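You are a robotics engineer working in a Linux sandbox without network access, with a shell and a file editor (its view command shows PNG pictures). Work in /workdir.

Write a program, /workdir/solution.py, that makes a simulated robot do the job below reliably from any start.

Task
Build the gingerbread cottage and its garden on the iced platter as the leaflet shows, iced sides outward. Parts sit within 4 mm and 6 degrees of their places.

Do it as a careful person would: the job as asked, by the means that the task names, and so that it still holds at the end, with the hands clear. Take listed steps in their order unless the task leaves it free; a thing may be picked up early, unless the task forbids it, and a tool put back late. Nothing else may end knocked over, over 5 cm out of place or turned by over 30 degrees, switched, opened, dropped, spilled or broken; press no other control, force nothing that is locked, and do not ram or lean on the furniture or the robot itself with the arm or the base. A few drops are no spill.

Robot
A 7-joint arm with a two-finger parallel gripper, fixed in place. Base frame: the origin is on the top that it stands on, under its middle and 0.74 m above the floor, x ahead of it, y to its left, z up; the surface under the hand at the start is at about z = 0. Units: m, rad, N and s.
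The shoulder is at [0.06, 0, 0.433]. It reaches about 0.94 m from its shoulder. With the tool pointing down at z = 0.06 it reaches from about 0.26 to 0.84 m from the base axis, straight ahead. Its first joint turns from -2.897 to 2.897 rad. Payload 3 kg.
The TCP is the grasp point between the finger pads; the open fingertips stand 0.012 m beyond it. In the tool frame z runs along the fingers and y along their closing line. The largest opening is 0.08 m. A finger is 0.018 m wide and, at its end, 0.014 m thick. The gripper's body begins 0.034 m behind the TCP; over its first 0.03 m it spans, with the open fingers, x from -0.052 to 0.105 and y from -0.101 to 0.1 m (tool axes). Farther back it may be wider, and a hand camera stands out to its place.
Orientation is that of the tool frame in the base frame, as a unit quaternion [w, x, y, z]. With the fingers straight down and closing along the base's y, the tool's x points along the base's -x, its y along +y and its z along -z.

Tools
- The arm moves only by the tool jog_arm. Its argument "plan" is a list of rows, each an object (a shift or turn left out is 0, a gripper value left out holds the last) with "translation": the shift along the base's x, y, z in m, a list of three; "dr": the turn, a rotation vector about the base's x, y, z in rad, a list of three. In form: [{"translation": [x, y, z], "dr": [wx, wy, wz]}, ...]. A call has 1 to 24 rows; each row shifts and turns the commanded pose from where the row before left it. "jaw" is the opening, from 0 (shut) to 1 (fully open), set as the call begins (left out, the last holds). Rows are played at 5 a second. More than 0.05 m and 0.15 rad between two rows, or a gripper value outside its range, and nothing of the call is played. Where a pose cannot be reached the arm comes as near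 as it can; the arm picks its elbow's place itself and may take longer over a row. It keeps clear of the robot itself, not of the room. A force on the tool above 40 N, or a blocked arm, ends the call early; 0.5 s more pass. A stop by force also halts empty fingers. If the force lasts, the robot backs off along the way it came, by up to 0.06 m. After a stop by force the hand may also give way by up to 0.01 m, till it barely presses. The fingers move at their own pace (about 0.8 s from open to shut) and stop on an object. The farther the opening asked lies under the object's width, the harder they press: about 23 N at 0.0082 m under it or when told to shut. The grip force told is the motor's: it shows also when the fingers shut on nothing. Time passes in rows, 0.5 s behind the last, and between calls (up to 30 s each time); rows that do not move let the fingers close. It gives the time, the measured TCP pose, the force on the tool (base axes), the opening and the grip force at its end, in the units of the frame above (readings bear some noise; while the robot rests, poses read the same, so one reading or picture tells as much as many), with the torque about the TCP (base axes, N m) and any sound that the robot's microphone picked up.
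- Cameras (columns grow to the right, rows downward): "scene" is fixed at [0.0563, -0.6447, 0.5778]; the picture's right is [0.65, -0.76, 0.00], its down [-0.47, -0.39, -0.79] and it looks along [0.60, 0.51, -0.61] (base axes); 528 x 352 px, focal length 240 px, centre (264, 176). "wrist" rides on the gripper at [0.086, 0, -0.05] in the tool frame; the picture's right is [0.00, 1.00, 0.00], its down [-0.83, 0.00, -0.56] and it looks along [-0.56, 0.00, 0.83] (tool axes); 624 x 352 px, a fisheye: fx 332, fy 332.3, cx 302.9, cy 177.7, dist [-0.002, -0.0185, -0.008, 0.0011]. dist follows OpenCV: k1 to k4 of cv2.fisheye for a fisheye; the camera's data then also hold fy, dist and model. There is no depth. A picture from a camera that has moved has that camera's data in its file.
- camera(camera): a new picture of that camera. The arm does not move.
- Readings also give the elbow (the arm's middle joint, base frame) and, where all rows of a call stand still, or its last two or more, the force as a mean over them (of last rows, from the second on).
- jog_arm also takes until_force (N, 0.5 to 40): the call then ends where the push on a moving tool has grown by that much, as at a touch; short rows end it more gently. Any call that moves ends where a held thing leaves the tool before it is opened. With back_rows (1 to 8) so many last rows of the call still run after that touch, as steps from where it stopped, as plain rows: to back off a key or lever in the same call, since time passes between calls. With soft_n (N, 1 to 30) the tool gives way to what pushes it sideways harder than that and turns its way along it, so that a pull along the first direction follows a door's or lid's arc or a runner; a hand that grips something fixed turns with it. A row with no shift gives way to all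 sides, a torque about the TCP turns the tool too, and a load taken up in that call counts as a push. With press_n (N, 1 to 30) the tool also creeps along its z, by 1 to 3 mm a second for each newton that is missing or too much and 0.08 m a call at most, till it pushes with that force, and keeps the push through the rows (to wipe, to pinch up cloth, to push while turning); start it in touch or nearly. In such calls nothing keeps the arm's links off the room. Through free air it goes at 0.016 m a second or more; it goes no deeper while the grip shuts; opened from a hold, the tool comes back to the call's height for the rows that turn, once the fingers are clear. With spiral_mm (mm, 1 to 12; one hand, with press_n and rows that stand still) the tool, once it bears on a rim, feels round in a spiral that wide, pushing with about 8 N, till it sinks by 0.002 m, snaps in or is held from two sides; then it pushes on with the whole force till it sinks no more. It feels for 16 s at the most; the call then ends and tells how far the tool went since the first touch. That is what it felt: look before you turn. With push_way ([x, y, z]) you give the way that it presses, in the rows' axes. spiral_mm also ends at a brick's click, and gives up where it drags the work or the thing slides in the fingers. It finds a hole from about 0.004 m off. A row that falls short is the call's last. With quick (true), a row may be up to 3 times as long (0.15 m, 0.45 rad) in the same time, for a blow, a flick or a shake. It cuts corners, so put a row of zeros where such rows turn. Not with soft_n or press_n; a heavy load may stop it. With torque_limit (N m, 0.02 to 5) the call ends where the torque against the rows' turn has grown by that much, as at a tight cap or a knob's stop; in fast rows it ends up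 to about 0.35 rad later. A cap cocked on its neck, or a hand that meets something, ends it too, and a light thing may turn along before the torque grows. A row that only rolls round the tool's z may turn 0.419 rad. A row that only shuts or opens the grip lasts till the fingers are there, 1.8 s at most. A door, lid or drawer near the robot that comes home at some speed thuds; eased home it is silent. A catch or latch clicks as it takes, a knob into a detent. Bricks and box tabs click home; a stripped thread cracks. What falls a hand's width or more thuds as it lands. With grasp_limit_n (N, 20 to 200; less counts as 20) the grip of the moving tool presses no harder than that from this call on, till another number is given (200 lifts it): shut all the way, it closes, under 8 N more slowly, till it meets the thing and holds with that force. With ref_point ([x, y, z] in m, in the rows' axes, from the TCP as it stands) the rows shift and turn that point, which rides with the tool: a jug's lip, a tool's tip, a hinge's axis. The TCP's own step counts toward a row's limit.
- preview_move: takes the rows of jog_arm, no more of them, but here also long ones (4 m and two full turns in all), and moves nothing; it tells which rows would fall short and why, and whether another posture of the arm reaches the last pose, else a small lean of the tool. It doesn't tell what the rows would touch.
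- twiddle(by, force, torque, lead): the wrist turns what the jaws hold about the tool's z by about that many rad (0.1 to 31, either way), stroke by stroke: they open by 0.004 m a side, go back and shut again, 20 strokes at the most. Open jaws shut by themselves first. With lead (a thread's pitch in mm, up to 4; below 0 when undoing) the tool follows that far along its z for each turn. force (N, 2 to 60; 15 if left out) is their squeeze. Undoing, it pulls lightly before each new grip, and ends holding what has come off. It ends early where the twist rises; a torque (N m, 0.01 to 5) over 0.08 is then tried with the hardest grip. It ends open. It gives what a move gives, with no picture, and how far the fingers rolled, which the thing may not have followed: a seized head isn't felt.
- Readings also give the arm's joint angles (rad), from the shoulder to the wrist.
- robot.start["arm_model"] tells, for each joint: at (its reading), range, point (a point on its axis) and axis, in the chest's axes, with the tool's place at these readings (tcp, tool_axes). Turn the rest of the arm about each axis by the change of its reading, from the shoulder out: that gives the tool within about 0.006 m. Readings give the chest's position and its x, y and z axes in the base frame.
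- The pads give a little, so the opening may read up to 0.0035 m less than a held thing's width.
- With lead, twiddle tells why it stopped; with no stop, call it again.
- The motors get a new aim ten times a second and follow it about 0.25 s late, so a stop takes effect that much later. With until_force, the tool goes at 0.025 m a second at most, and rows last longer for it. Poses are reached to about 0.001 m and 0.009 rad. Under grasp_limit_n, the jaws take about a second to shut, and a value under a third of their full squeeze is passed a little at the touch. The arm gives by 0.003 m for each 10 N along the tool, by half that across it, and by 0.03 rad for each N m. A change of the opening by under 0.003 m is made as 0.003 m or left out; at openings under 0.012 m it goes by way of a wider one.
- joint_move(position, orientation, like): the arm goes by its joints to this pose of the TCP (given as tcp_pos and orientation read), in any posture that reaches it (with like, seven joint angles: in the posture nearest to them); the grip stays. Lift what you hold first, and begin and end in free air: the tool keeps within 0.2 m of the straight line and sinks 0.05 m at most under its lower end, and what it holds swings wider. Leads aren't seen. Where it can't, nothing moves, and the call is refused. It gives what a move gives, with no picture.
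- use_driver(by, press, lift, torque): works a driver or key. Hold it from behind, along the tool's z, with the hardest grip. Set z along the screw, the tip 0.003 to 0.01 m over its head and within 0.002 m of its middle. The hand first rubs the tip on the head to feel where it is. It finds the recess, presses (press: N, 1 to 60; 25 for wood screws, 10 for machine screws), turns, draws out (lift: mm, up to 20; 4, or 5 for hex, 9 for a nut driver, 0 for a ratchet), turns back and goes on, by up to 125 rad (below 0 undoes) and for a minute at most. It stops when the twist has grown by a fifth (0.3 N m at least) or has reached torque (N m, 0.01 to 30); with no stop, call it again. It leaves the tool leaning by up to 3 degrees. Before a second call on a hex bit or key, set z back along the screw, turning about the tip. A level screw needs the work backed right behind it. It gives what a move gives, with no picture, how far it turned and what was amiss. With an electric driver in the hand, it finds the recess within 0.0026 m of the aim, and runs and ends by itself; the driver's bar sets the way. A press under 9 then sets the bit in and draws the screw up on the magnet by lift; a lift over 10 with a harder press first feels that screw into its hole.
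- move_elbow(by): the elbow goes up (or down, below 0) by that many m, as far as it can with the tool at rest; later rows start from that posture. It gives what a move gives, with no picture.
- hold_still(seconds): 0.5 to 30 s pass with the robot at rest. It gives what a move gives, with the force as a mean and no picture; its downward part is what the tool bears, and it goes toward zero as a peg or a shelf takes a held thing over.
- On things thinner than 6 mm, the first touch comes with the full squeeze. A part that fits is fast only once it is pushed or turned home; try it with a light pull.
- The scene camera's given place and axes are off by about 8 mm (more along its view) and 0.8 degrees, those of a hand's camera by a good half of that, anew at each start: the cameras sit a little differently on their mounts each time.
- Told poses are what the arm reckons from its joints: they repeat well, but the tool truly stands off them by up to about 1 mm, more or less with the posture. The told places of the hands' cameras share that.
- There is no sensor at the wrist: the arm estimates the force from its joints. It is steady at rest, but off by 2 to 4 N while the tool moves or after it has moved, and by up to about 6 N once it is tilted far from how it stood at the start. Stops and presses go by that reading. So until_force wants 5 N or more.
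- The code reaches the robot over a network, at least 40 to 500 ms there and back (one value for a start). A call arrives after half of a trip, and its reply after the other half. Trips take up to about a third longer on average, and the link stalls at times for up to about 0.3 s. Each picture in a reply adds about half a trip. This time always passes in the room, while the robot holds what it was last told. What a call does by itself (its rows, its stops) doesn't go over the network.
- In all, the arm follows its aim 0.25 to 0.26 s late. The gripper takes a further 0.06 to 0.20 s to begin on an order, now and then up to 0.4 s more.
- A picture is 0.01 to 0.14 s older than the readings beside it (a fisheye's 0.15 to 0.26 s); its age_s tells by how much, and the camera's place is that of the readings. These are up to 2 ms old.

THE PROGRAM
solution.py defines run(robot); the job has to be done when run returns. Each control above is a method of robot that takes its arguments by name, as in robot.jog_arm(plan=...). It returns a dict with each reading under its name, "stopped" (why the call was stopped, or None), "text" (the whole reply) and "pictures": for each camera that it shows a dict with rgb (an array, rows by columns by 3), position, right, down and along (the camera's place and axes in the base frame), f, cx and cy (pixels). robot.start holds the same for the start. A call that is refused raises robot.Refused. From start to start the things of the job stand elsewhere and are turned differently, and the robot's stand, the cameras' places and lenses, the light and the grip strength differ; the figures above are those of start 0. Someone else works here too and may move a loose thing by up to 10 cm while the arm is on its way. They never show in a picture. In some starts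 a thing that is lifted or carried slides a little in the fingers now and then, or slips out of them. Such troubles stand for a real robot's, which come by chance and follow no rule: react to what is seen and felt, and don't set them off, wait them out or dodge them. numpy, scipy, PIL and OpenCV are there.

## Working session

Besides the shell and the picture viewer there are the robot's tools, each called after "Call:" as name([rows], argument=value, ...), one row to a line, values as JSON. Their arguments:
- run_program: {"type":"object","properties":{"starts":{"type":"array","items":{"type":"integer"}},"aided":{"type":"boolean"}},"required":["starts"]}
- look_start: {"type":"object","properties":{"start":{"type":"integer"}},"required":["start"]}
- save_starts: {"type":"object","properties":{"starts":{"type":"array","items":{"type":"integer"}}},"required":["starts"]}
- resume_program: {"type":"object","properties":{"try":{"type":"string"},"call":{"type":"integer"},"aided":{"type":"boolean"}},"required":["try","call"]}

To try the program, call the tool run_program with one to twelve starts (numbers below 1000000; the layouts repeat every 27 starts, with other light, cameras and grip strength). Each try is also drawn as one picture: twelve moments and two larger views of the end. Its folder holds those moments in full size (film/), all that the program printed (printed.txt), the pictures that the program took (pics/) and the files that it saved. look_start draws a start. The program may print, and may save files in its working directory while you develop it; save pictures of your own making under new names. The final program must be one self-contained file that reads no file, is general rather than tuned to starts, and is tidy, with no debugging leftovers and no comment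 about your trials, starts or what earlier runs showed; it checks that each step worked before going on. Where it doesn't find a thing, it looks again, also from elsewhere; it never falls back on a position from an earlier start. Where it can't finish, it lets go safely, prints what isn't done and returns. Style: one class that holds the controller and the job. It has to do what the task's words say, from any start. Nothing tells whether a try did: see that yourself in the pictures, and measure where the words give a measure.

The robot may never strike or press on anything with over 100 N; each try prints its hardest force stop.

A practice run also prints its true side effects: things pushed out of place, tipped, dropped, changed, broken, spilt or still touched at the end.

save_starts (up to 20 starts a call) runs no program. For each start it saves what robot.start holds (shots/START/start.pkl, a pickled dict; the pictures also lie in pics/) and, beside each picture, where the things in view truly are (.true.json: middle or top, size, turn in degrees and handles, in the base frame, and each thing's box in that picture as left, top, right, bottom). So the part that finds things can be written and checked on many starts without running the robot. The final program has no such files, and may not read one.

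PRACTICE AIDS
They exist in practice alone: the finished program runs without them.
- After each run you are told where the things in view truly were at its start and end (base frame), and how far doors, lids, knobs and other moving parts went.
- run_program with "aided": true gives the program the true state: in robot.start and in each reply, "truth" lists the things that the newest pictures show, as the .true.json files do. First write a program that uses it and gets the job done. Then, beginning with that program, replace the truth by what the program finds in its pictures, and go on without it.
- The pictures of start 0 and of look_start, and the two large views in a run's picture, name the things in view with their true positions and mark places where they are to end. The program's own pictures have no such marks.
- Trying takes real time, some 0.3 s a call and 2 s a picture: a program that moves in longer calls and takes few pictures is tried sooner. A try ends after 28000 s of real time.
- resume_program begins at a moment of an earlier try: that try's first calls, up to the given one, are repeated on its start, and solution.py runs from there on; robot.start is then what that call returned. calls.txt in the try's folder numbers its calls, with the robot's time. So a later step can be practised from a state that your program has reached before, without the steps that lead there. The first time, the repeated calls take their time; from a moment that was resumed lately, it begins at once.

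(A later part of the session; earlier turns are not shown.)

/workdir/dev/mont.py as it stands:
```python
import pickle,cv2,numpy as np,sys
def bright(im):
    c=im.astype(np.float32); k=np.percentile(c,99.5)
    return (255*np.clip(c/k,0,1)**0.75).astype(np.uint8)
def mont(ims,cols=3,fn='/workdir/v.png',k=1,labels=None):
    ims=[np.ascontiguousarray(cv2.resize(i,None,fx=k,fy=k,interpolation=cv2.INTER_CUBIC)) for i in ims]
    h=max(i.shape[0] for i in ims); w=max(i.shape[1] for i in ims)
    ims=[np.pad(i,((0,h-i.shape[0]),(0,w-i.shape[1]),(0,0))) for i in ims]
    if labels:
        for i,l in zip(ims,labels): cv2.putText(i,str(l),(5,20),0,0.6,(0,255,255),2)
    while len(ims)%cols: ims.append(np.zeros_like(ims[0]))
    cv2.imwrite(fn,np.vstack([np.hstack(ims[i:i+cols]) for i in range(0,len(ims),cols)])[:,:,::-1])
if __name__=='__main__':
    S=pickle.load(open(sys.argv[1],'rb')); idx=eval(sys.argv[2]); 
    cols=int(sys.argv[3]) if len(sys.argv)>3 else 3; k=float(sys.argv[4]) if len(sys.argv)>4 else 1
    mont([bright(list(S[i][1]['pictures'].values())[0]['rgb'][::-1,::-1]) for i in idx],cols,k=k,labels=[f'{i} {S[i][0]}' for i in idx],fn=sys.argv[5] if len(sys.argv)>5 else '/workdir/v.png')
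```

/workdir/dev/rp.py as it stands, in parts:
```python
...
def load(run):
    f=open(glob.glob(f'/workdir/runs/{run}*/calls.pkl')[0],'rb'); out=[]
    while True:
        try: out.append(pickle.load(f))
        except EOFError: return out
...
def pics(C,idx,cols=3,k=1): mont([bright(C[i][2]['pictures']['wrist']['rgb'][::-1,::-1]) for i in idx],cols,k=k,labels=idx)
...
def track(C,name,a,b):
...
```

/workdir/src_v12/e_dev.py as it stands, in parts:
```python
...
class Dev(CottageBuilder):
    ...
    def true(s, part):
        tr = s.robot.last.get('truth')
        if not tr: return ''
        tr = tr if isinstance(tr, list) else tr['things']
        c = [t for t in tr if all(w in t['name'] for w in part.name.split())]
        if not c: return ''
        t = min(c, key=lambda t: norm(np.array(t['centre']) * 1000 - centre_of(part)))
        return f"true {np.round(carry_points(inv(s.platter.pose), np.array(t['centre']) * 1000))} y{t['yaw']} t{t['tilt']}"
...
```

```bash
cd /workdir/dev; cat > t100.py <<'E'
from rp import *
C=load('057_start400')
cams=[i for i,c in enumerate(C) if c[0]=='camera']
print([i for i in cams if 630<i<790])
idx=[i for i in cams if 640<i<752][:18]
pics(C,idx,cols=3,k=1)
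track(C,'fence',646,668)
track(C,'fence',718,745)
E
OMP_NUM_THREADS=1 python3 t100.py
```

```text
[639, 643, 647, 649, 651, 659, 664, 693, 696, 698, 701, 704, 706, 708, 712, 717, 719, 727, 736, 740, 744, 748, 750, 756, 759, 761, 764, 767, 770, 773, 775, 778, 780, 784, 786]
646 1615.7 [657.3 401.8 133. ] op 46.8 in tool [-18.2  -0.8 105.2] 6.0 90 F [-1.3, 1.6, -1.8] 
648 1621.1 [682.5 381.   82.2] op 46.8 in tool [ -6.9 -53.8  77. ] 6.0 90 F [-2.2, 0.7, -3.5] 
650 1624.9 [573.2 383.   82.5] op 46.8 in tool [-6.9 55.5 75.9] 6.0 90 F [-0.8, 1.2, -2.4] 
652 1630.9 [573.1 383.1  82.5] op 26.0 in tool [-7.  55.6 75.8] 6.0 90 F [-0.7, 1.2, -2.5] 
653 1633.2 [628.5 391.4  78.5] op 26.0 in tool [-8.3 -0.5 66.3] 6.0 90 F [-2.1, -1.2, -3.4] 
654 1636.2 [629.2 431.   57.1] op 26.0 in tool [-8.1 -0.4 21.2] 6.0 90 F [0.1, -1.2, -1.1] 
655 1638.8 [629.2 431.   57.1] op 5.2 in tool [-8.   0.5 21.3] 175.0 90 F [-0.1, -0.5, -1.3] 
656 1641.0 [629.9 431.2  81.3] op 5.2 in tool [-8.3 -0.3 21.2] 177.0 90 F [-0.8, 0.6, -3.5] 
657 1647.2 [559.7 176.4 140.6] op 5.2 in tool [-7.5  0.1 21.4] 56.0 17 F [0.3, 2.5, -1.8] 
658 1649.8 [543.2 118.1  90.9] op 5.2 in tool [-7.5  0.2 22. ] 90.0 0 F [0.2, 1.9, 0.1] 
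660 1652.3 [542.4 118.5  89.7] op 5.2 in tool [-7.2  0.4 21.6] 90.0 0 F [0.4, 0.1, 0.2] 
661 1655.0 [541.9 118.2  67.1] op 5.2 in tool [-7.3 -0.1 22.1] 90.0 0 F [0.4, -0.6, 1.2] 
662 1656.9 [542.4 118.   65.2] op 5.2 in tool [-8.   0.4 21.4] 90.0 1 F [-1.9, -1.3, 0.7] S
663 1658.7 [542.3 118.8  69.1] op 5.2 in tool [-7.3  0.4 20.9] 90.0 1 F [-1.9, -0.3, -1.7] 
665 1661.2 [542.6 119.4  68.9] op 5.2 in tool [-7.3  0.6 21.8] 90.0 1 F [0.3, 0.6, -1.1] 
666 1663.1 [542.9 119.3  64.8] op 5.2 in tool [-7.4 -0.1 21.8] 90.0 1 F [-0.6, 0.5, 1.0] S
667 1665.1 [542.6 119.7  68.8] op 5.2 in tool [-7.9 -0.3 22.1] 90.0 1 F [-0.4, 0.4, -2.5] 
718 1782.5 [686.  494.7  88.3] op 16.0 in tool [ 15.2 -55.7  75.6] 90.0 0 F [-1.0, -1.0, -2.1] 
720 1788.2 [685.8 494.9  88.3] op 26.0 in tool [ 15.  -55.6  75.5] 90.0 0 F [-1.1, -1.0, -2.0] 
721 1790.5 [626.6 501.6  78.1] op 26.0 in tool [16.5 -0.  63.5] 90.0 0 F [0.5, 1.0, -2.3] 
722 1793.5 [630.2 522.3  38.5] op 26.0 in tool [16.9  0.1 18.7] 90.0 0 F [-1.6, -1.0, 1.7] 
723 1796.3 [630.1 522.1  38.9] op 4.8 in tool [16.9  0.2 19.1] 90.0 5 F [-2.1, -0.6, -1.0] 
724 1798.5 [630.5 522.4  60.9] op 4.8 in tool [17.5 -0.2 19.4] 90.0 5 F [-0.2, 1.5, -4.1] 
725 1804.8 [566.5 235.  154.4] op 4.8 in tool [16.8  0.2 19.6] 90.0 2 F [0.8, 1.4, -1.4] 
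726 1808.0 [541.1 118.9  90.4] op 4.8 in tool [17.8 -0.3 20.1] 90.0 0 F [-0.6, 0.2, -0.3] 
728 1810.3 [542.9 117.7  90.8] op 4.8 in tool [16.8  0.1 20.1] 90.0 0 F [0.4, -0.2, -2.2] 
729 1813.2 [543.  118.1  67.7] op 4.8 in tool [16.5  0.  19.8] 90.0 0 F [-0.5, -0.1, 0.7] 
730 1815.5 [543.5 117.4  58. ] op 4.8 in tool [17.  -0.5 20.4] 90.0 0 F [-0.4, 1.9, -0.3] 
731 1817.2 [543.4 117.5  58.1] op 16.0 in tool [14.  -0.4 25.7] 90.0 0 F [-0.4, 1.9, -0.3] 
732 1819.6 [543.1  96.2  97.1] op 16.0 in tool [14.5 -0.1 70.2] 90.0 0 F [-1.3, 2.5, -1.1] 
733 1822.0 [542.2  96.  230.3] op 16.0 in tool [-48.1   0.5 187.8] 90.0 0 F [1.0, -0.4, -2.5] 
734 1826.1 [584.7 144.1 229.4] op 16.0 in tool [-36.9 -39.2 184.3] 90.0 0 F [-1.2, 2.8, 1.7] 
735 1827.9 [585.6 144.8 140.9] op 16.0 in tool [-19.6  -1.9 105.9] 90.0 0 F [-1.7, 1.5, 1.1] 
737 1830.8 [585.8 144.9 230.8] op 16.0 in tool [-36.2 -38.5 186.3] 90.0 0 F [-1.1, 1.0, 1.0] 
738 1835.7 [586.  134.9 230.2] op 16.0 in tool [-32.6  37.5 186.7] 90.0 0 F [-0.5, 1.3, 0.0] 
739 1837.5 [587.2 134.8 138.6] op 16.0 in tool [-15.1  -1.  105.4] 90.0 0 F [-1.0, 2.7, 0.4] 
741 1840.5 [586.9 134.5 230.7] op 16.0 in tool [-32.3  36.8 187.6] 90.0 0 F [-0.4, 0.4, 0.1] 
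742 1843.4 [557.1 140.9 230.1] op 16.0 in tool [-43.1   0.6 183.6] 90.0 0 F [-1.4, 1.4, 0.2] 
743 1845.2 [558.3 140.1 147.4] op 16.0 in tool [-17.1   1.7 105.1] 90.0 0 F [0.1, 0.9, 1.4] 
```

View /workdir/v.png

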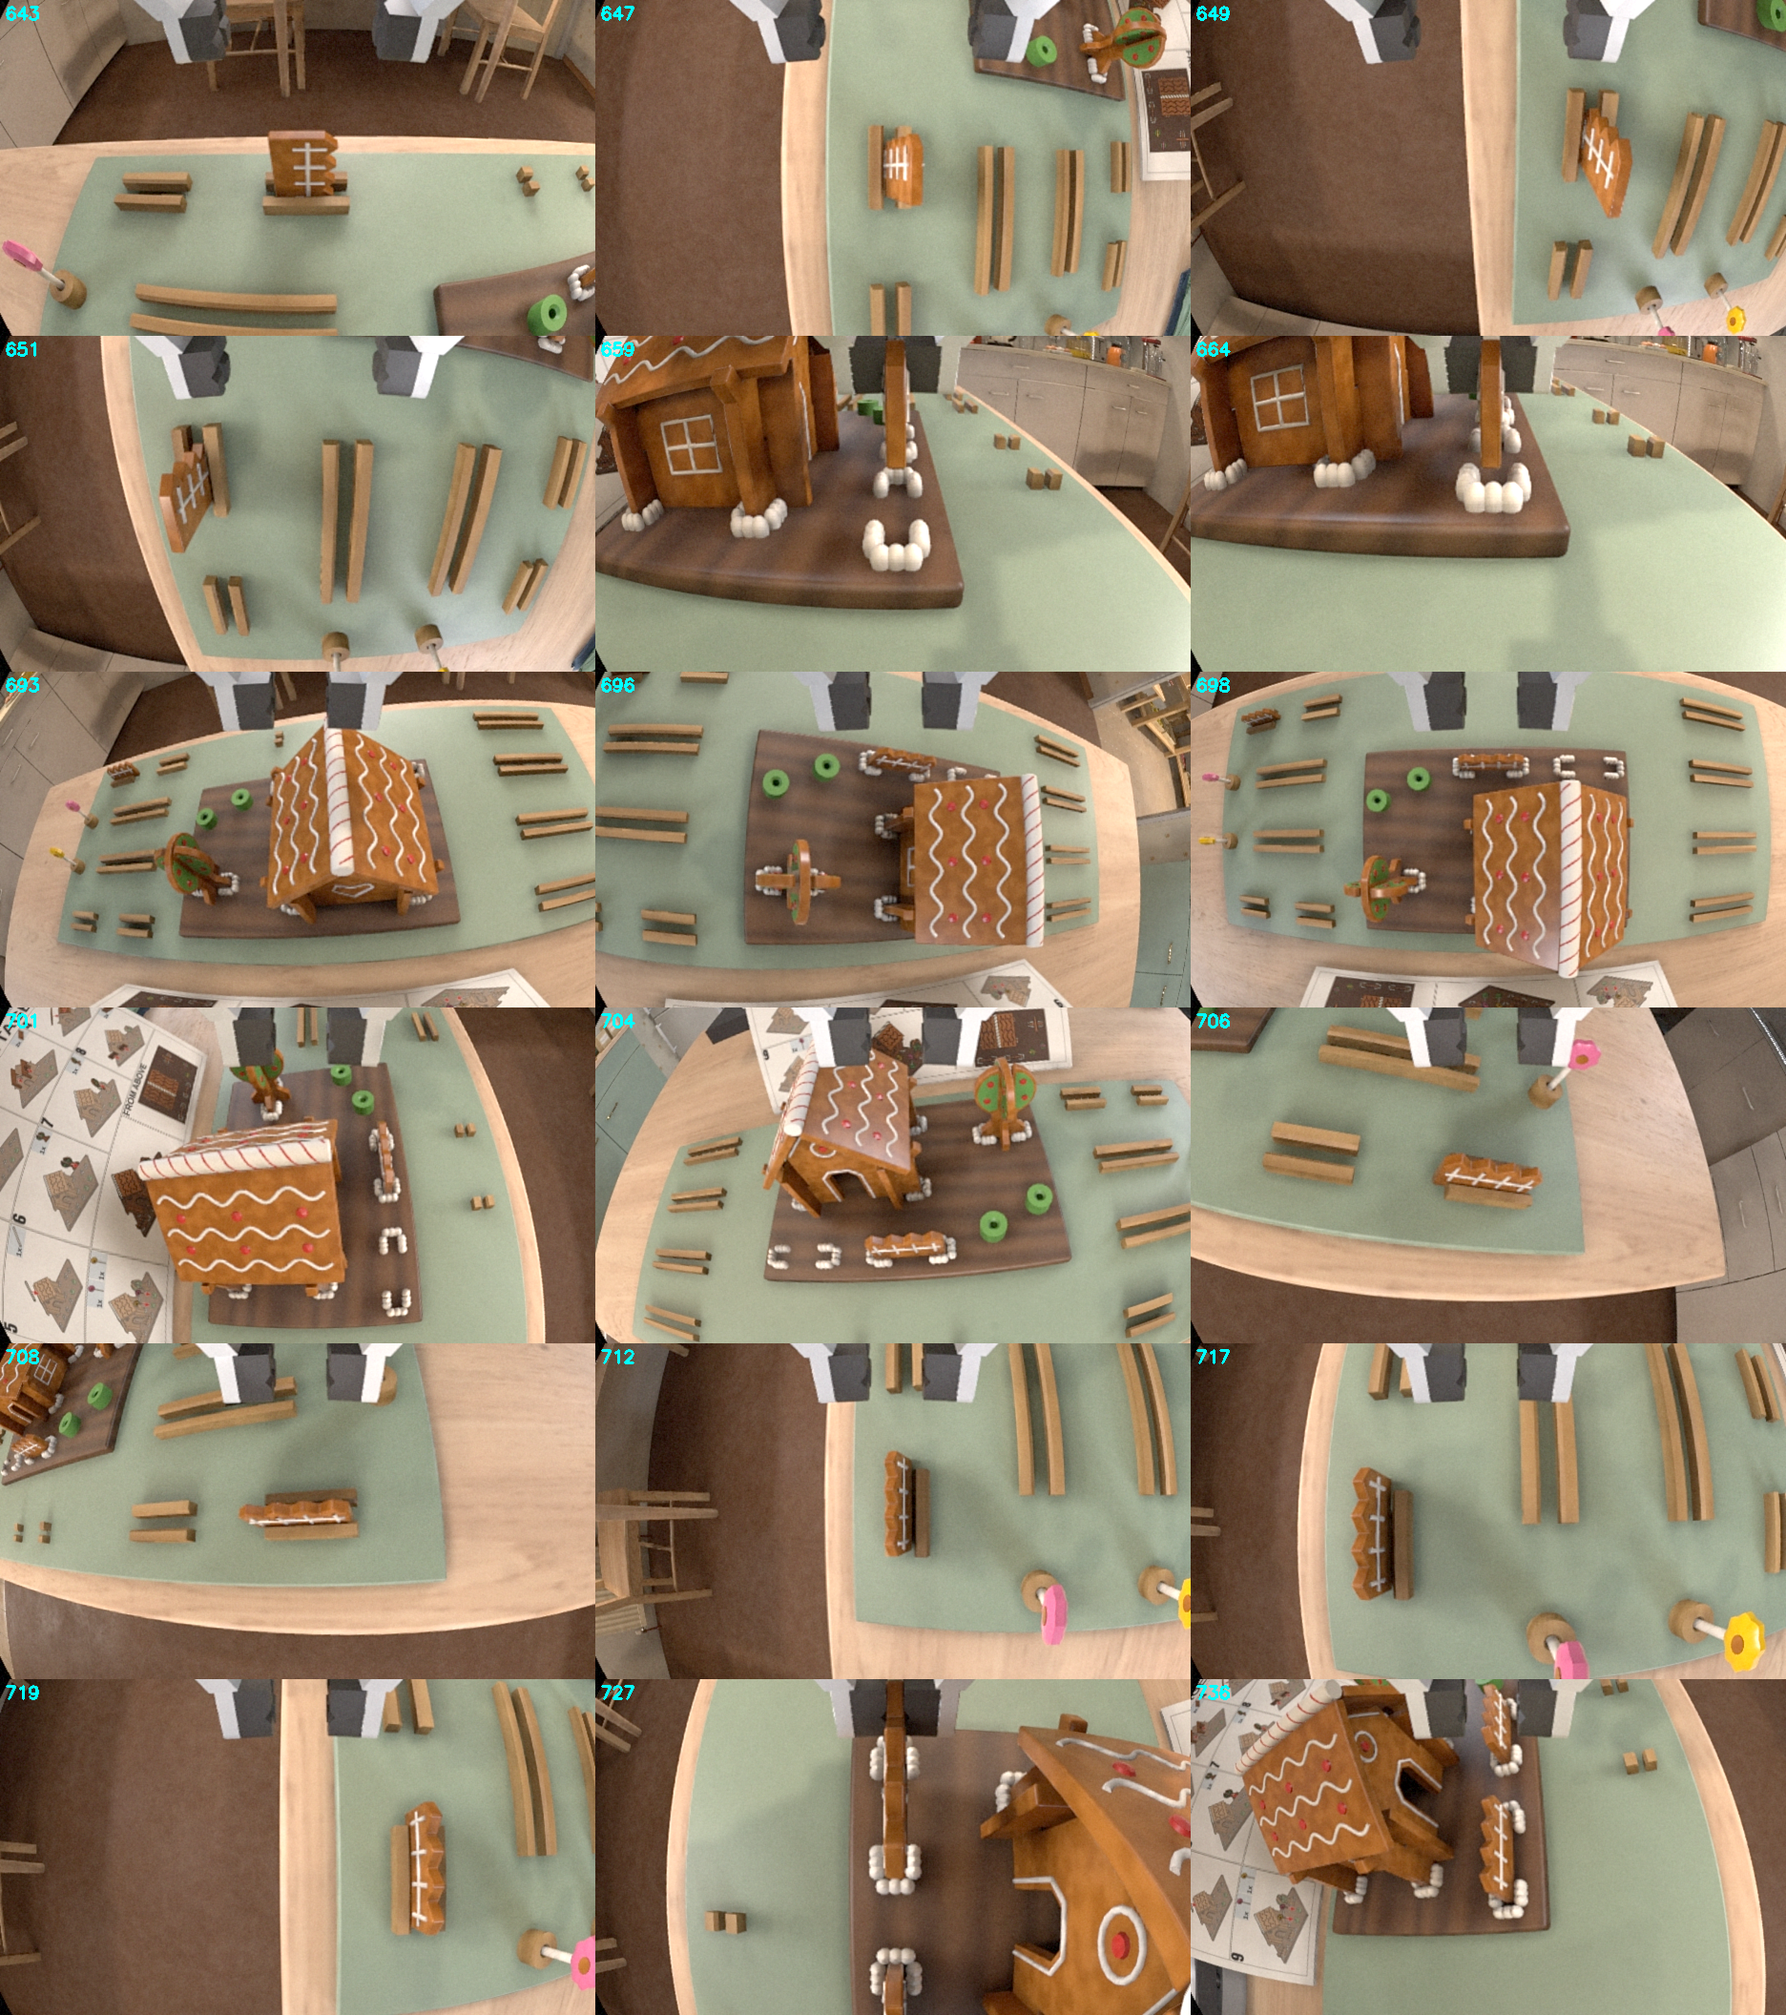

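```bash
cd /workdir; for n in 12 13 14 15 16 17; do echo "--- x$n"; head -c 1500 src/x$n.py; done; python3 - <<'E'
import json,glob
f=sorted(glob.glob('/workdir/shots/*/*scene*.true.json')+glob.glob('/workdir/shots/*/pics/*scene*.true.json'))[0]
d=json.load(open(f)); d=d if isinstance(d,list) else d['things']
for t in d: print(t['name'],t.get('size'))
E
```

```text
--- x12

def run(robot):
    np.set_printoptions(suppress=True, linewidth=200); P = Proxy(robot); b = Dev(P)
    try: trial(P,b)
    except BaseException: P.log(traceback.format_exc())
    b.follow([shifted(b.tool,60*UP)],8); P.log('end')
def trial(P,b):
    b.find_platter(); b.calibrate(); nominal(b); W=b.platter.pose; roof=b.parts[5]; X,Y=W[:3,0],W[:3,1]
    def say(m): P.log(m, 'tool', b.rel(b.tool)[:3], 'op', round(b.opening,1), 'F', P.last.get('wrist_force'), b.true(roof))
    def refind():
        roof.pose=shifted(roof.pose,min((np.array(t['centre'])*1000-centre_of(roof) for t in P.last['truth'] if 'roof' in t['name']),key=norm))
        b.set_jaws(25); b.inspect(roof)
    def hand(at, closing, lean=np.zeros(3), opening=80):
        opts=[]
        for s in (1,-1):
            z=unit(-UP+lean); c=s*unit(closing-z*(closing@z)); T=frame(*at); T[:3,:3]=np.array([np.cross(c,z),c,z]).T
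            if b.reachable(T) and b.room(shifted(T,3*UP),3,opening,roof)>1: opts.append(T)
        return max(opts,key=lambda T:b.posture(T)[1])
    hold,_=b.plan(roof,b.goals(roof,LEAFLET[4])); b.measure(roof,hold); b.pick(roof,hold)
    pose=W@frame(105,-135,12+4)@frame(pitch=25)
    b.travel(shifted(pose,25*UP)@inv(roof.in_hand)); b.follow([pose@inv(roof.in_hand)],3); b.held=None; b.follow([],jaw=.4); b.follow([b.tool@frame(z=-60)],8)
    roof.pose=W@frame(112,-135,16,pitch=90); b.look(); refind(); say('found')
    def axes():
        return centre_of(roof), roof.pose[:3,1]*np.sign(roof.pose[:3,1]--- x13

def run(robot):
    np.set_printoptions(suppress=True, linewidth=200); P = Proxy(robot); b = Dev(P)
    b.find_platter(); b.calibrate(); nominal(b); rng=np.random.default_rng(int(abs(b.mount[0,3])*1e4))
    part=b.parts[12]; tool=part.pose@grip((0,0,57),-UP,(0,1,0),26).pose
    if not b.reachable(tool): tool=tool@frame(yaw=180)
    b.set_jaws(44); b.travel(tool@frame(z=-45)); b.follow([tool],5,until_force=10); out=[]
    for n in range(4):
        b.follow([],jaw=0,grasp_limit_n=20); out.append(f"{b.opening:.1f}/{b.squeeze:.0f}"); b.follow([],jaw=44/80)
    P.log('RIM',*out); b.follow([tool@frame(z=-45)],8)
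    part=b.parts[11]; here=place(part.name,part.pose,0); hold=next(h for h in KINDS[part.name].grips if b.can_hold(part,h,here)); tool=part.pose@hold.pose
    b.set_jaws(20); b.travel(tool@frame(z=-45)); b.follow([tool],5,until_force=10)
    for by,lead in ((-.1,-1),(.1,-1),(-.5,-1)):
        try:
            r=P.twiddle(by=by,force=5,lead=lead); b.note(r)
            P.log('TW',by,lead,r['text'][:420].replace('\n',' '),'|',b.opening,b.squeeze,six(inv(tool)@b.tool),b.true(part))
            b.follow([]); P.log(b.opening,b.squeeze)
        except P.Refused: pass
        if b.squeeze>2: break
    if b.squeeze>2:
        b.follow([shifted(b.tool,25*UP)],3); P.log('UP',b.opening,b.squeeze,b.true(part)); b.follow([tool],3)
    b.follow([],jaw=20/80); b.follow([tool@frame(z=-45)],8)
--- x14

def run(robot):
    np.set_printoptions(suppress=True, linewidth=200); P = Proxy(robot); b = Dev(P)
    b.find_platter(); b.calibrate(); nominal(b); rng=np.random.default_rng(int(abs(b.mount[0,3])*1e4)); t0=time.time()
    fails=0; k=11; W=b.platter.pose; part=b.parts[k]; G=W@LEAFLET[11].pose
    def T(): return tr(P,part.name)['tilt']
    def Y():
        t=tr(P,part.name); return round((t['yaw']-np.degrees(np.arctan2(W[1,0],W[0,0]))+45)%90-45)
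    b.move(part,b.goals(part,LEAFLET[11])); o0=P.last['opening']
    goal=b.nearest_goal(part,LEAFLET[11])
    R=next(R for R in (G@h.pose for h in KINDS[part.name].grips[:2]) if b.reachable(R,.2))
    hold=Record(pose=inv(goal.pose)@R)
    def at(xyz,turn=0):
        M=R@frame(yaw=turn); M[:3,3]=carry_points(G,xyz)+FINGERTIP*UP; return M
    def creep(xyz,n=2):
        for _ in range(n):
            b.follow([at(xyz)],1)
            if gap(b.tool,at(xyz))[0]<.3: break
    def head(): return carry_points(inv(G)@part.pose,HEAD*UP)
    def stroke(to,press,lift,side=0):
        h=head(); top=carry_points(inv(G)@part.pose,part.shape.corners)[:,2].max()
        move=(np.r_[to,0]-h*(1,1,0))*(60.5/47.5); start=np.r_[h[:2]-move[:2]/2+[side,0],top]; r=[]
        b.set_jaws(0); b.travel(at(start+22*UP)); b.follow([at(start+3*UP)],4); b.follow([at(start+1.5*UP)],1); f0=np.array(P.last['wrist_force'])
        b.follow([at(start-press*UP)],.7); r.append(T()); p0=carry_points(inv(G),b.tool[:3,3]); f1=P.last['wrist_force'][2]-f0[2]
        end=np.r--- x15

def run(robot):
    np.set_printoptions(suppress=True, linewidth=200); P = Proxy(robot); b = Dev(P)
    b.find_platter(); b.calibrate(); nominal(b); rng=np.random.default_rng(int(abs(b.mount[0,3])*1e4)); t0=time.time()
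    fails=0; k=11; W=b.platter.pose; part=b.parts[k]; G=W@LEAFLET[11].pose
    def T(): return tr(P,part.name)['tilt']
    def Cn(): return carry_points(inv(G),np.array(tr(P,part.name)['centre'])*1000-(b.offset*0)).round(0)
    def Y():
        t=tr(P,part.name); return round((t['yaw']-np.degrees(np.arctan2(W[1,0],W[0,0]))+45)%90-45)
    b.move(part,b.goals(part,LEAFLET[11])); o0=P.last['opening']
    goal=b.nearest_goal(part,LEAFLET[11])
    R=next(R for R in (G@h.pose for h in KINDS[part.name].grips[:2]) if b.reachable(R,.2))
    hold=Record(pose=inv(goal.pose)@R)
    def at(xyz,turn=0):
        M=frame(yaw=turn)@R; M[:3,3]=carry_points(G,xyz)+FINGERTIP*UP; return M
    def head(): return carry_points(inv(G)@part.pose,HEAD*UP)
    def myyaw():
        M=inv(G)@part.pose; return (np.degrees(np.arctan2(M[1,0]-M[0,1],M[0,0]+M[1,1]) if M[0,0]>0 else np.arctan2(-M[1,0]+M[0,1],-M[0,0]-M[1,1]))+90)%180-90
    def stroke(to,press,lift,turn=0):
        M=inv(G)@part.pose; top=carry_points(M,part.shape.corners)[:,2].max()
        start=np.r_[carry_points(M,68*UP)[:2],top]; r=[]
        b.set_jaws(0); b.travel(at(start+20*UP,turn)); b.follow([at(start+2*UP,turn)],4)
        b.follow([at(start-press*UP,turn)],1); r.append(T())
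        end=np.r_[to,68-press]
        b.fo--- x16

def run(robot):
    np.set_printoptions(suppress=True, linewidth=200); P = Proxy(robot); b = Dev(P)
    preset(b,[-2.6,-0.4,-6.8,0.2,-0.1,0.1],[498.,-95.1,0,0,0,-45.],[81,85,65],[-0.6,0.3,0]); built(b,11)
    for k,want in ((11,90),(12,0)):
        part=b.parts[k]; here=place(part.name,part.pose,0); holds=[]
        for lean in (62,55):
            for head in sorted(range(0,360,30),key=lambda a:abs((a-want+90)%180-90)):
                for side in (1,-1):
                    d=np.array([np.cos(np.radians(head)),np.sin(np.radians(head)),0]); along=d*np.sin(np.radians(lean))-UP*np.cos(np.radians(lean))
                    holds.append(grip(np.array([0,0,29])-along*8,along,side*np.cross(UP,d),5))
        hold=next((h for h in holds if b.can_hold(part,h,here)),None)
        if hold is None: P.log('none'); continue
        P.log('hold',hold.pose[:3,2].round(2))
        b.inspect(part)
        tool=part.pose@hold.pose; b.set_jaws(20); b.travel(tool@frame(z=-45)); b.follow([tool],5,until_force=10); out=[]
        for n in range(4):
            b.follow([],jaw=0,grasp_limit_n=20); out.append(f"{b.opening:.1f}/{b.squeeze:.0f} {tr(P,part.name)['size']} {tr(P,part.name)['tilt']}")
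            if n==0: b.look()
            b.follow([],jaw=20/80)
        P.log('STICK',*out); b.follow([tool@frame(z=-45)],8)
--- x17

def run(robot):
    np.set_printoptions(suppress=True, linewidth=200); P = Proxy(robot); b = Dev(P)
    b.find_platter(); b.calibrate(); nominal(b); rng=np.random.default_rng(int(abs(b.mount[0,3])*1e4)); t0=time.time()
    fails=0; k=11; W=b.platter.pose; part=b.parts[k]; G=W@LEAFLET[11].pose
    def T(): return tr(P,part.name)['tilt']
    def Cn(): return carry_points(inv(G),np.array(tr(P,part.name)['centre'])*1000).round(0)
    def Y():
        t=tr(P,part.name); return round((t['yaw']-np.degrees(np.arctan2(W[1,0],W[0,0]))+45)%90-45)
    b.move(part,b.goals(part,LEAFLET[11])); o0=P.last['opening']
    goal=b.nearest_goal(part,LEAFLET[11])
    R=next(R for R in (G@h.pose for h in KINDS[part.name].grips[:2]) if b.reachable(R,.2))
    hold=Record(pose=inv(goal.pose)@R)
    def at(xyz,turn=0):
        M=frame(yaw=turn)@R; M[:3,3]=carry_points(G,xyz)+FINGERTIP*UP; return M
    def head(): return carry_points(inv(G)@part.pose,HEAD*UP)
    def myyaw():
        M=inv(G)@part.pose; return (np.degrees(np.arctan2(M[1,0]-M[0,1],M[0,0]+M[1,1]) if M[0,0]>0 else np.arctan2(-M[1,0]+M[0,1],-M[0,0]-M[1,1]))+90)%180-90
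    def err(end): return (carry_points(inv(G),b.tool[:3,3])-end-FINGERTIP*UP).round(1)
    def stroke(to,press,lift,turn=0,steps=0):
        M=inv(G)@part.pose; top=carry_points(M,part.shape.corners)[:,2].max()
        start=np.r_[carry_points(M,68*UP)[:2],top]; r=[]
        b.set_jaws(0); b.travel(at(start+12*UP,turn))
        end=np.r_[to,68-press]
        b.follow([at(startgingerbread door gable [0.141, 0.008, 0.118]
gingerbread heart gable [0.141, 0.008, 0.118]
gingerbread wall [0.116, 0.008, 0.066]
gingerbread wall [0.116, 0.008, 0.066]
gingerbread roof [0.12, 0.008, 0.081]
gingerbread roof [0.12, 0.008, 0.081]
striped candy stick [0.012, 0.012, 0.12]
forked gingerbread tree [0.056, 0.008, 0.087]
arched gingerbread tree [0.056, 0.008, 0.087]
gingerbread fence [0.06, 0.008, 0.038]
gingerbread fence [0.06, 0.008, 0.038]
yellow flower lollipop [0.026, 0.008, 0.068]
pink flower lollipop [0.026, 0.008, 0.068]
gingerbread cottage leaflet [0.42, 0.193, 0.265]
iced platter [0.28, 0.19, 0.026]
green pastry board [0.78, 0.32, 0.028]
```

```bash
cd /workdir; grep -h -B3 "GRIPF" runs/0[3-5]*/log.txt | grep -E "plan|GRIPF" | awk '/plan/{p=$0} /GRIPF/{ if ($5>12) print substr(p,1,90), "=>", $4, $5}' | sed -E 's/ +/ /g' | cut -c1-130 | head -50; echo; grep -l "LOST roof" runs/0[2-5]*/log.txt | tr '\n' ' '; echo; grep -h -A6 "LOST roof" runs/0[2-5]*/log.txt | grep "found roof" | sed -E 's/ +/ /g' | cut -c1-150
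```

```text
[829 1667] plan yellow lollipop grip [12. 0. 57.] [-0.82 0. -0.57] [0. 1. 0.] goal [60 => 17.5 20.2
[527 989] plan yellow lollipop grip [11. 0. 57.] [-0.57 0. -0.82] [0. 1. 0.] goal [60. => 16.7 20.9
[490 1039] plan yellow lollipop grip [11. 0. 57.] [-0.57 0. -0.82] [0. 1. 0.] goal [60 => 15.4 22.3
[579 1218] plan yellow lollipop grip [11. 0. 57.] [-0.57 0. -0.82] [0. 1. 0.] goal [60 => 16.5 21.8
[479 996] plan yellow lollipop grip [11. 0. 57.] [-0.57 0. -0.82] [0. 1. 0.] goal [60. => 18.5 22.700000000000003
[318 751] plan door gable grip [ 9. 0. 84.] [-1. 0. -0.] [0. 1. 0.] goal [ 41.1 -53.4 3 => 16.5 66.10000000000001
[344 803] plan door gable grip [12. 0. 84.] [-0.71 0. -0.71] [ 0. -1. 0.] goal [ 13. => 16.3 66.10000000000001
[384 891] plan door gable grip [12. 0. 84.] [-0.71 0. -0.71] [ 0. -1. 0.] goal [ 13. => 17.2 65.69999999999999
[422 973] plan door gable grip [12. 0. 84.] [-0.71 0. -0.71] [ 0. -1. 0.] goal [ 13. => 16.5 66.0
[459 1048] plan door gable grip [12. 0. 84.] [-0.71 0. -0.71] [ 0. -1. 0.] goal [ 13. => 16.2 65.8
[495 1116] plan door gable grip [12. 0. 84.] [-0.71 0. -0.71] [ 0. -1. 0.] goal [ 13. => 15.8 65.8
[531 1185] plan door gable grip [12. 0. 84.] [-0.71 0. -0.71] [ 0. -1. 0.] goal [ 13. => 16.9 65.8
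[567 1253] plan door gable grip [12. 0. 84.] [-0.71 0. -0.71] [ 0. -1. 0.] goal [ 13. => 17.3 65.8
[603 1322] plan door gable grip [12. 0. 84.] [-0.71 0. -0.71] [ 0. -1. 0.] goal [ 13. => 16.2 66.0
[639 1391] plan door gable grip [12. 0. 84.] [-0.71 0. -0.71] [ 0. -1. 0.] goal [ 13. => 15.7 65.8
[675 1459] plan door gable grip [12. 0. 84.] [-0.71 0. -0.71] [ 0. -1. 0.] goal [ 13. => 15.7 66.10000000000001
[711 1527] plan door gable grip [12. 0. 84.] [-0.71 0. -0.71] [ 0. -1. 0.] goal [ 13. => 16.8 65.8
[747 1596] plan door gable grip [12. 0. 84.] [-0.71 0. -0.71] [ 0. -1. 0.] goal [ 13. => 16.1 65.8
[786 1679] plan door gable grip [12. 0. 84.] [-0.71 0. -0.71] [ 0. -1. 0.] goal [ 13. => 15.8 66.10000000000001
[826 1768] plan door gable grip [12. 0. 84.] [-0.71 0. -0.71] [ 0. -1. 0.] goal [ 13. => 17.0 65.8
[344 746] plan arched tree grip [-9. 0. 61.] [ 1. 0. -0.] [ 0. -1. 0.] goal [-38.9 262. => 17.0 51.7
[371 810] plan arched tree grip [-12. 0. 61.] [ 0.71 0. -0.71] [0. 1. 0.] goal [-40. => 18.6 51.4
[136 244] plan door gable grip [12. 0. 86.] [-0.71 0. -0.71] [-0. 1. 0.] goal [ 13. => 19.2 65.4
[303 587] plan heart gable grip [-11. 0. 89.] [ 0.57 0. -0.82] [ 0. -1. -0.] goal [ => 19.9 65.3
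[289 650] plan wall grip [-11. -16. 33.] [ 0.57 0.82 -0. ] [-0. 0. 1.] goal [ -5. -3 => 19.6 61.199999999999996
[409 966] plan wall grip [ 13. -47. 33.] [-0.82 -0.57 0. ] [-0. 0. 1.] goal [ 51. => 18.0 61.6
[436 1035] plan wall grip [ 12. -25. 33.] [-0.71 0.71 -0. ] [ 0. -0. -1.] goal [ 0. 21 => 17.9 61.6
[746 1743] plan forked tree grip [-9. 1. 7.] [1. 0. 0.] [ 0. 0.96592583 -0.2588 => 19.2 41.0
[773 1818] plan forked tree grip [-13. -2. 68.] [ 0.71 0.18 -0.68] [-0. 0.9659 => 18.2 50.0
[205 423] plan heart gable grip [-12. -63. 33.] [ 0.82 0.57 -0. ] [-0. 0. 1.] goal [ => 19.9 61.199999999999996
[1116 2416] plan arched tree grip [12. 0. 11.] [-0.82 0. -0.57] [ 0. -1. -0.] goal [-1 => 18.4 38.9
[1144 2481] plan arched tree grip [12. 0. 61.] [-0.71 0. -0.71] [ 0. -1. -0.] goal [-4 => 19.0 49.0
[67 111] plan door gable grip [-12. 0. 86.] [ 0.71 0. -0.71] [-0. 1. 0.] goal [ 13 => 17.3 65.69999999999999
[163 317] plan door gable grip [12. 0. 84.] [-0.82 0. -0.57] [ 0. -1. -0.] goal [ 13. => 17.0 65.69999999999999
[325 618] plan heart gable grip [-11. 0. 89.] [ 0.57 0. -0.82] [ 0. -1. -0.] goal [ => 18.6 65.69999999999999
[622 1196] plan arched tree grip [-12. 0. 58.] [ 0.82 0. -0.57] [ 0. -1. -0.] goal [ => 16.9 51.7
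[789 1577] plan fence grip [-12. 0. 24.] [ 0.82 0. -0.57] [ 0. -1. -0.] goal [ 73. - => 17.7 54.199999999999996
[868 1730] plan yellow lollipop grip [11. -1. 58.] [-0.57 0.21 -0.79] [ 0. -0.965 => 18.0 20.6
[357 834] plan forked tree grip [11. 2. 58.] [-0.94 0.24 -0.24] [-0. 0.70710678 => 15.4 51.6
[384 908] plan forked tree grip [12. 1. 62.] [-0.71 -0.18 -0.68] [-0. -0.96592583 => 16.1 51.8
[411 791] plan fence grip [13. 0. 22.] [-0.82 0. -0.57] [-0. 1. 0.] goal [ 73. -95. => 18.4 55.7
[440 891] plan yellow lollipop grip [13. -1. 56.] [-0.82 -0.29 0.5 ] [-0. 0.86602 => 15.8 20.5
[221 444] plan door gable grip [-12. 0. 83.] [ 0.82 0. -0.57] [ 0. -1. -0.] goal [ - => 17.5 63.9
[447 1106] plan fence grip [10. 0. 18.] [-1. 0. 0.] [ 0. -1. 0.] goal [137.4 250.1 25 => 16.9 52.8
[561 1406] plan fence grip [ 13. -24. 19.] [-0.71 0.71 -0. ] [ 0. -0. -1.] goal [ 160. => 17.1 32.800000000000004
[618 1548] plan fence grip [ 13. -27. 19.] [-0.57 0.82 -0. ] [ 0. -0. -1.] goal [ 160. => 16.9 32.800000000000004

runs/030_start110/log.txt runs/030_start112/log.txt runs/030_start119/log.txt runs/037_start207/log.txt runs/037_start208/log.txt runs/038_start0/log.txt runs/038_start22/log.txt runs/038_start9/log.txt runs/041_start216/log.txt runs/041_start218/log.txt runs/041_start220/log.txt runs/041_start223/log.txt runs/041_start238/log.txt runs/042_start304/log.txt runs/042_start312/log.txt runs/057_start407/log.txt 
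[201 406] found roof [ 5.7 -107.3 37. 72.6 80.3 -52.4] 661 0.89 true [ 14. -147. 29.] y-170.0 t78
[245 469] found roof [ 3.5 19. 98.4 -102.7 -114.2 -42. ] 350 0.68 true [ 7. 43. 67.] y138.0 t37
[56 108] found roof [ 136.7 -215. 15.4 -62.8 62.1 74.2] 738 0.94 true [ 136. -175. 22.] y-179.0 t81
[72 140] found roof [ 135.7 -135.1 28.7 75.5 76.8 -64.2] 1490 0.94 true [ 136. -175. 22.] y-179.0 t81
[56 112] found roof [ 135.5 -135.1 28.7 76.5 76. -65. ] 754 0.96 true [ 135. -173. 22.] y180.0 t81
[72 144] found roof [ 135.6 -135.2 28.8 76.5 76.1 -65.1] 1512 0.95 true [ 135. -173. 22.] y180.0 t81
[57 96] found roof [ 134.7 -216.4 14.7 -61.6 62.6 73. ] 705 0.92 true [ 136. -178. 22.] y179.0 t81
[73 124] found roof [ 135.9 -136.6 28.3 76.9 76. -65.1] 1411 0.92 true [ 136. -178. 22.] y179.0 t81
[127 219] found roof [ 106.6 -230.1 14.9 -69.6 69.5 70.1] 493 0.91 true [ 105. -193. 16.] y-179.0 t90
[142 245] found roof [ 105.6 -149.2 14.7 68.6 70.1 -69.2] 971 0.92 true [ 105. -193. 16.] y-179.0 t90
[220 391] found roof [ 74.9 -230.2 15. -66.6 71.4 67.4] 586 0.91 true [ 75. -193. 16.] y177.0 t90
[235 419] found roof [ 74.9 -230.2 15. -66.4 71.4 67.6] 1226 0.91 true [ 75. -193. 16.] y177.0 t90
[280 504] found roof [ 81.2 -149.6 15.1 71.3 68.2 -72.1] 552 0.88 true [ 77. -193. 16.] y177.0 t90
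[294 532] found roof [ 76.6 -230.2 15.1 -66.9 71.7 67.3] 1067 0.91 true [ 77. -193. 16.] y177.0 t90
[543 1094] found roof [-116. -113.5 56.8 -98.3 53.4 -106.6] 492 0.77 true [ -76. -122. 57.] y80.0 t90
[573 1152] found roof [-116.3 -113.3 55.6 -98.7 53.4 -106.9] 376 0.76 true [ -76. -122. 57.] y80.0 t90
[586 1177] found roof [ -36.2 -127.7 56.3 29. -88.1 -43.9] 996 0.82 true [ -76. -122. 57.] y80.0 t90
[665 1337] found roof [ -30.1 -121.9 55.6 23.6 -79.4 -50.3] 517 0.81 true [ -69. -113. 63.] y66.0 t80
[680 1366] found roof [ -30.1 -121.9 55.2 23.7 -79.5 -50.2] 1131 0.86 true [ -69. -113. 63.] y66.0 t80
[640 1382] found roof [ -36. -129.9 57.1 29.4 -88.3 -44.6] 524 0.89 true [ -75. -122. 58.] y35.0 t90
[653 1414] found roof [ -35.9 -129.7 57.3 29.4 -88.3 -44.5] 1157 0.9 true [ -75. -122. 58.] y35.0 t90
[709 1541] found roof [-119.4 -108.5 58.8 -96.3 55.4 -105.2] 535 0.81 true [ -79. -115. 60.] y35.0 t90
[724 1573] found roof [ -39.9 -123.4 58.9 30.9 -88.3 -46.5] 1192 0.86 true [ -79. -115. 60.] y35.0 t90
[771 1668] found roof [-120.1 -108.5 58.9 -97. 55.2 -105.1] 601 0.86 true [ -79. -115. 59.] y34.0 t90
[783 1694] found roof [ -40.5 -123.3 58.4 30.5 -88.1 -46.1] 1270 0.89 true [ -79. -115. 59.] y34.0 t90
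[852 1844] found roof [ -26.8 -122.9 54.7 19. -77.2 -53.4] 556 0.94 true [ -63. -110. 65.] y13.0 t76
[866 1875] found roof [ -26.6 -122.8 54.6 19.1 -77.1 -53.3] 1191 0.94 true [ -63. -110. 65.] y13.0 t76
[914 1973] found roof [ -23.1 -125. 53.9 17.3 -76.9 -53.6] 563 0.9 true [ -59. -112. 65.] y12.0 t76
[942 2035] found roof [ -97.4 -99.6 74.1 -111.9 69.1 -99.1] 501 0.88 true [ -59. -112. 65.] y12.0 t76
[954 2063] found roof [ -23.3 -125.3 54. 17.2 -77.1 -53.7] 1139 0.9 true [ -59. -112. 65.] y12.0 t76
[344 664] found roof [ 62.6 -226.6 26.2 -36.4 -83.3 -37.4] 745 0.89 true [ 34. -197. 27.] y-138.0 t90
[359 690] found roof [ 62.4 -226.5 26.4 -36.5 -83.4 -37.4] 1494 0.9 true [ 34. -197. 27.] y-138.0 t90
[234 480] found roof [ 107.2 -172.2 32.7 28.8 -88.1 22.4] 720 0.86 true [ 72. -196. 32.] y123.0 t92
[247 503] found roof [ 39.1 -215.9 30. -106.6 -27.5 -107.9] 1439 0.86 true [ 72. -196. 32.] y123.0 t92
[201 449] found roof [ 45.3 -278.6 25.5 -69.6 -68.7 -69.4] 701 0.84 true [ 46. -237. 26.] y180.0 t90
[216 476] found roof [ 45.1 -278.5 25.5 -69.5 -68.9 -69.6] 1401 0.84 true [ 46. -237. 26.] y180.0 t90
```

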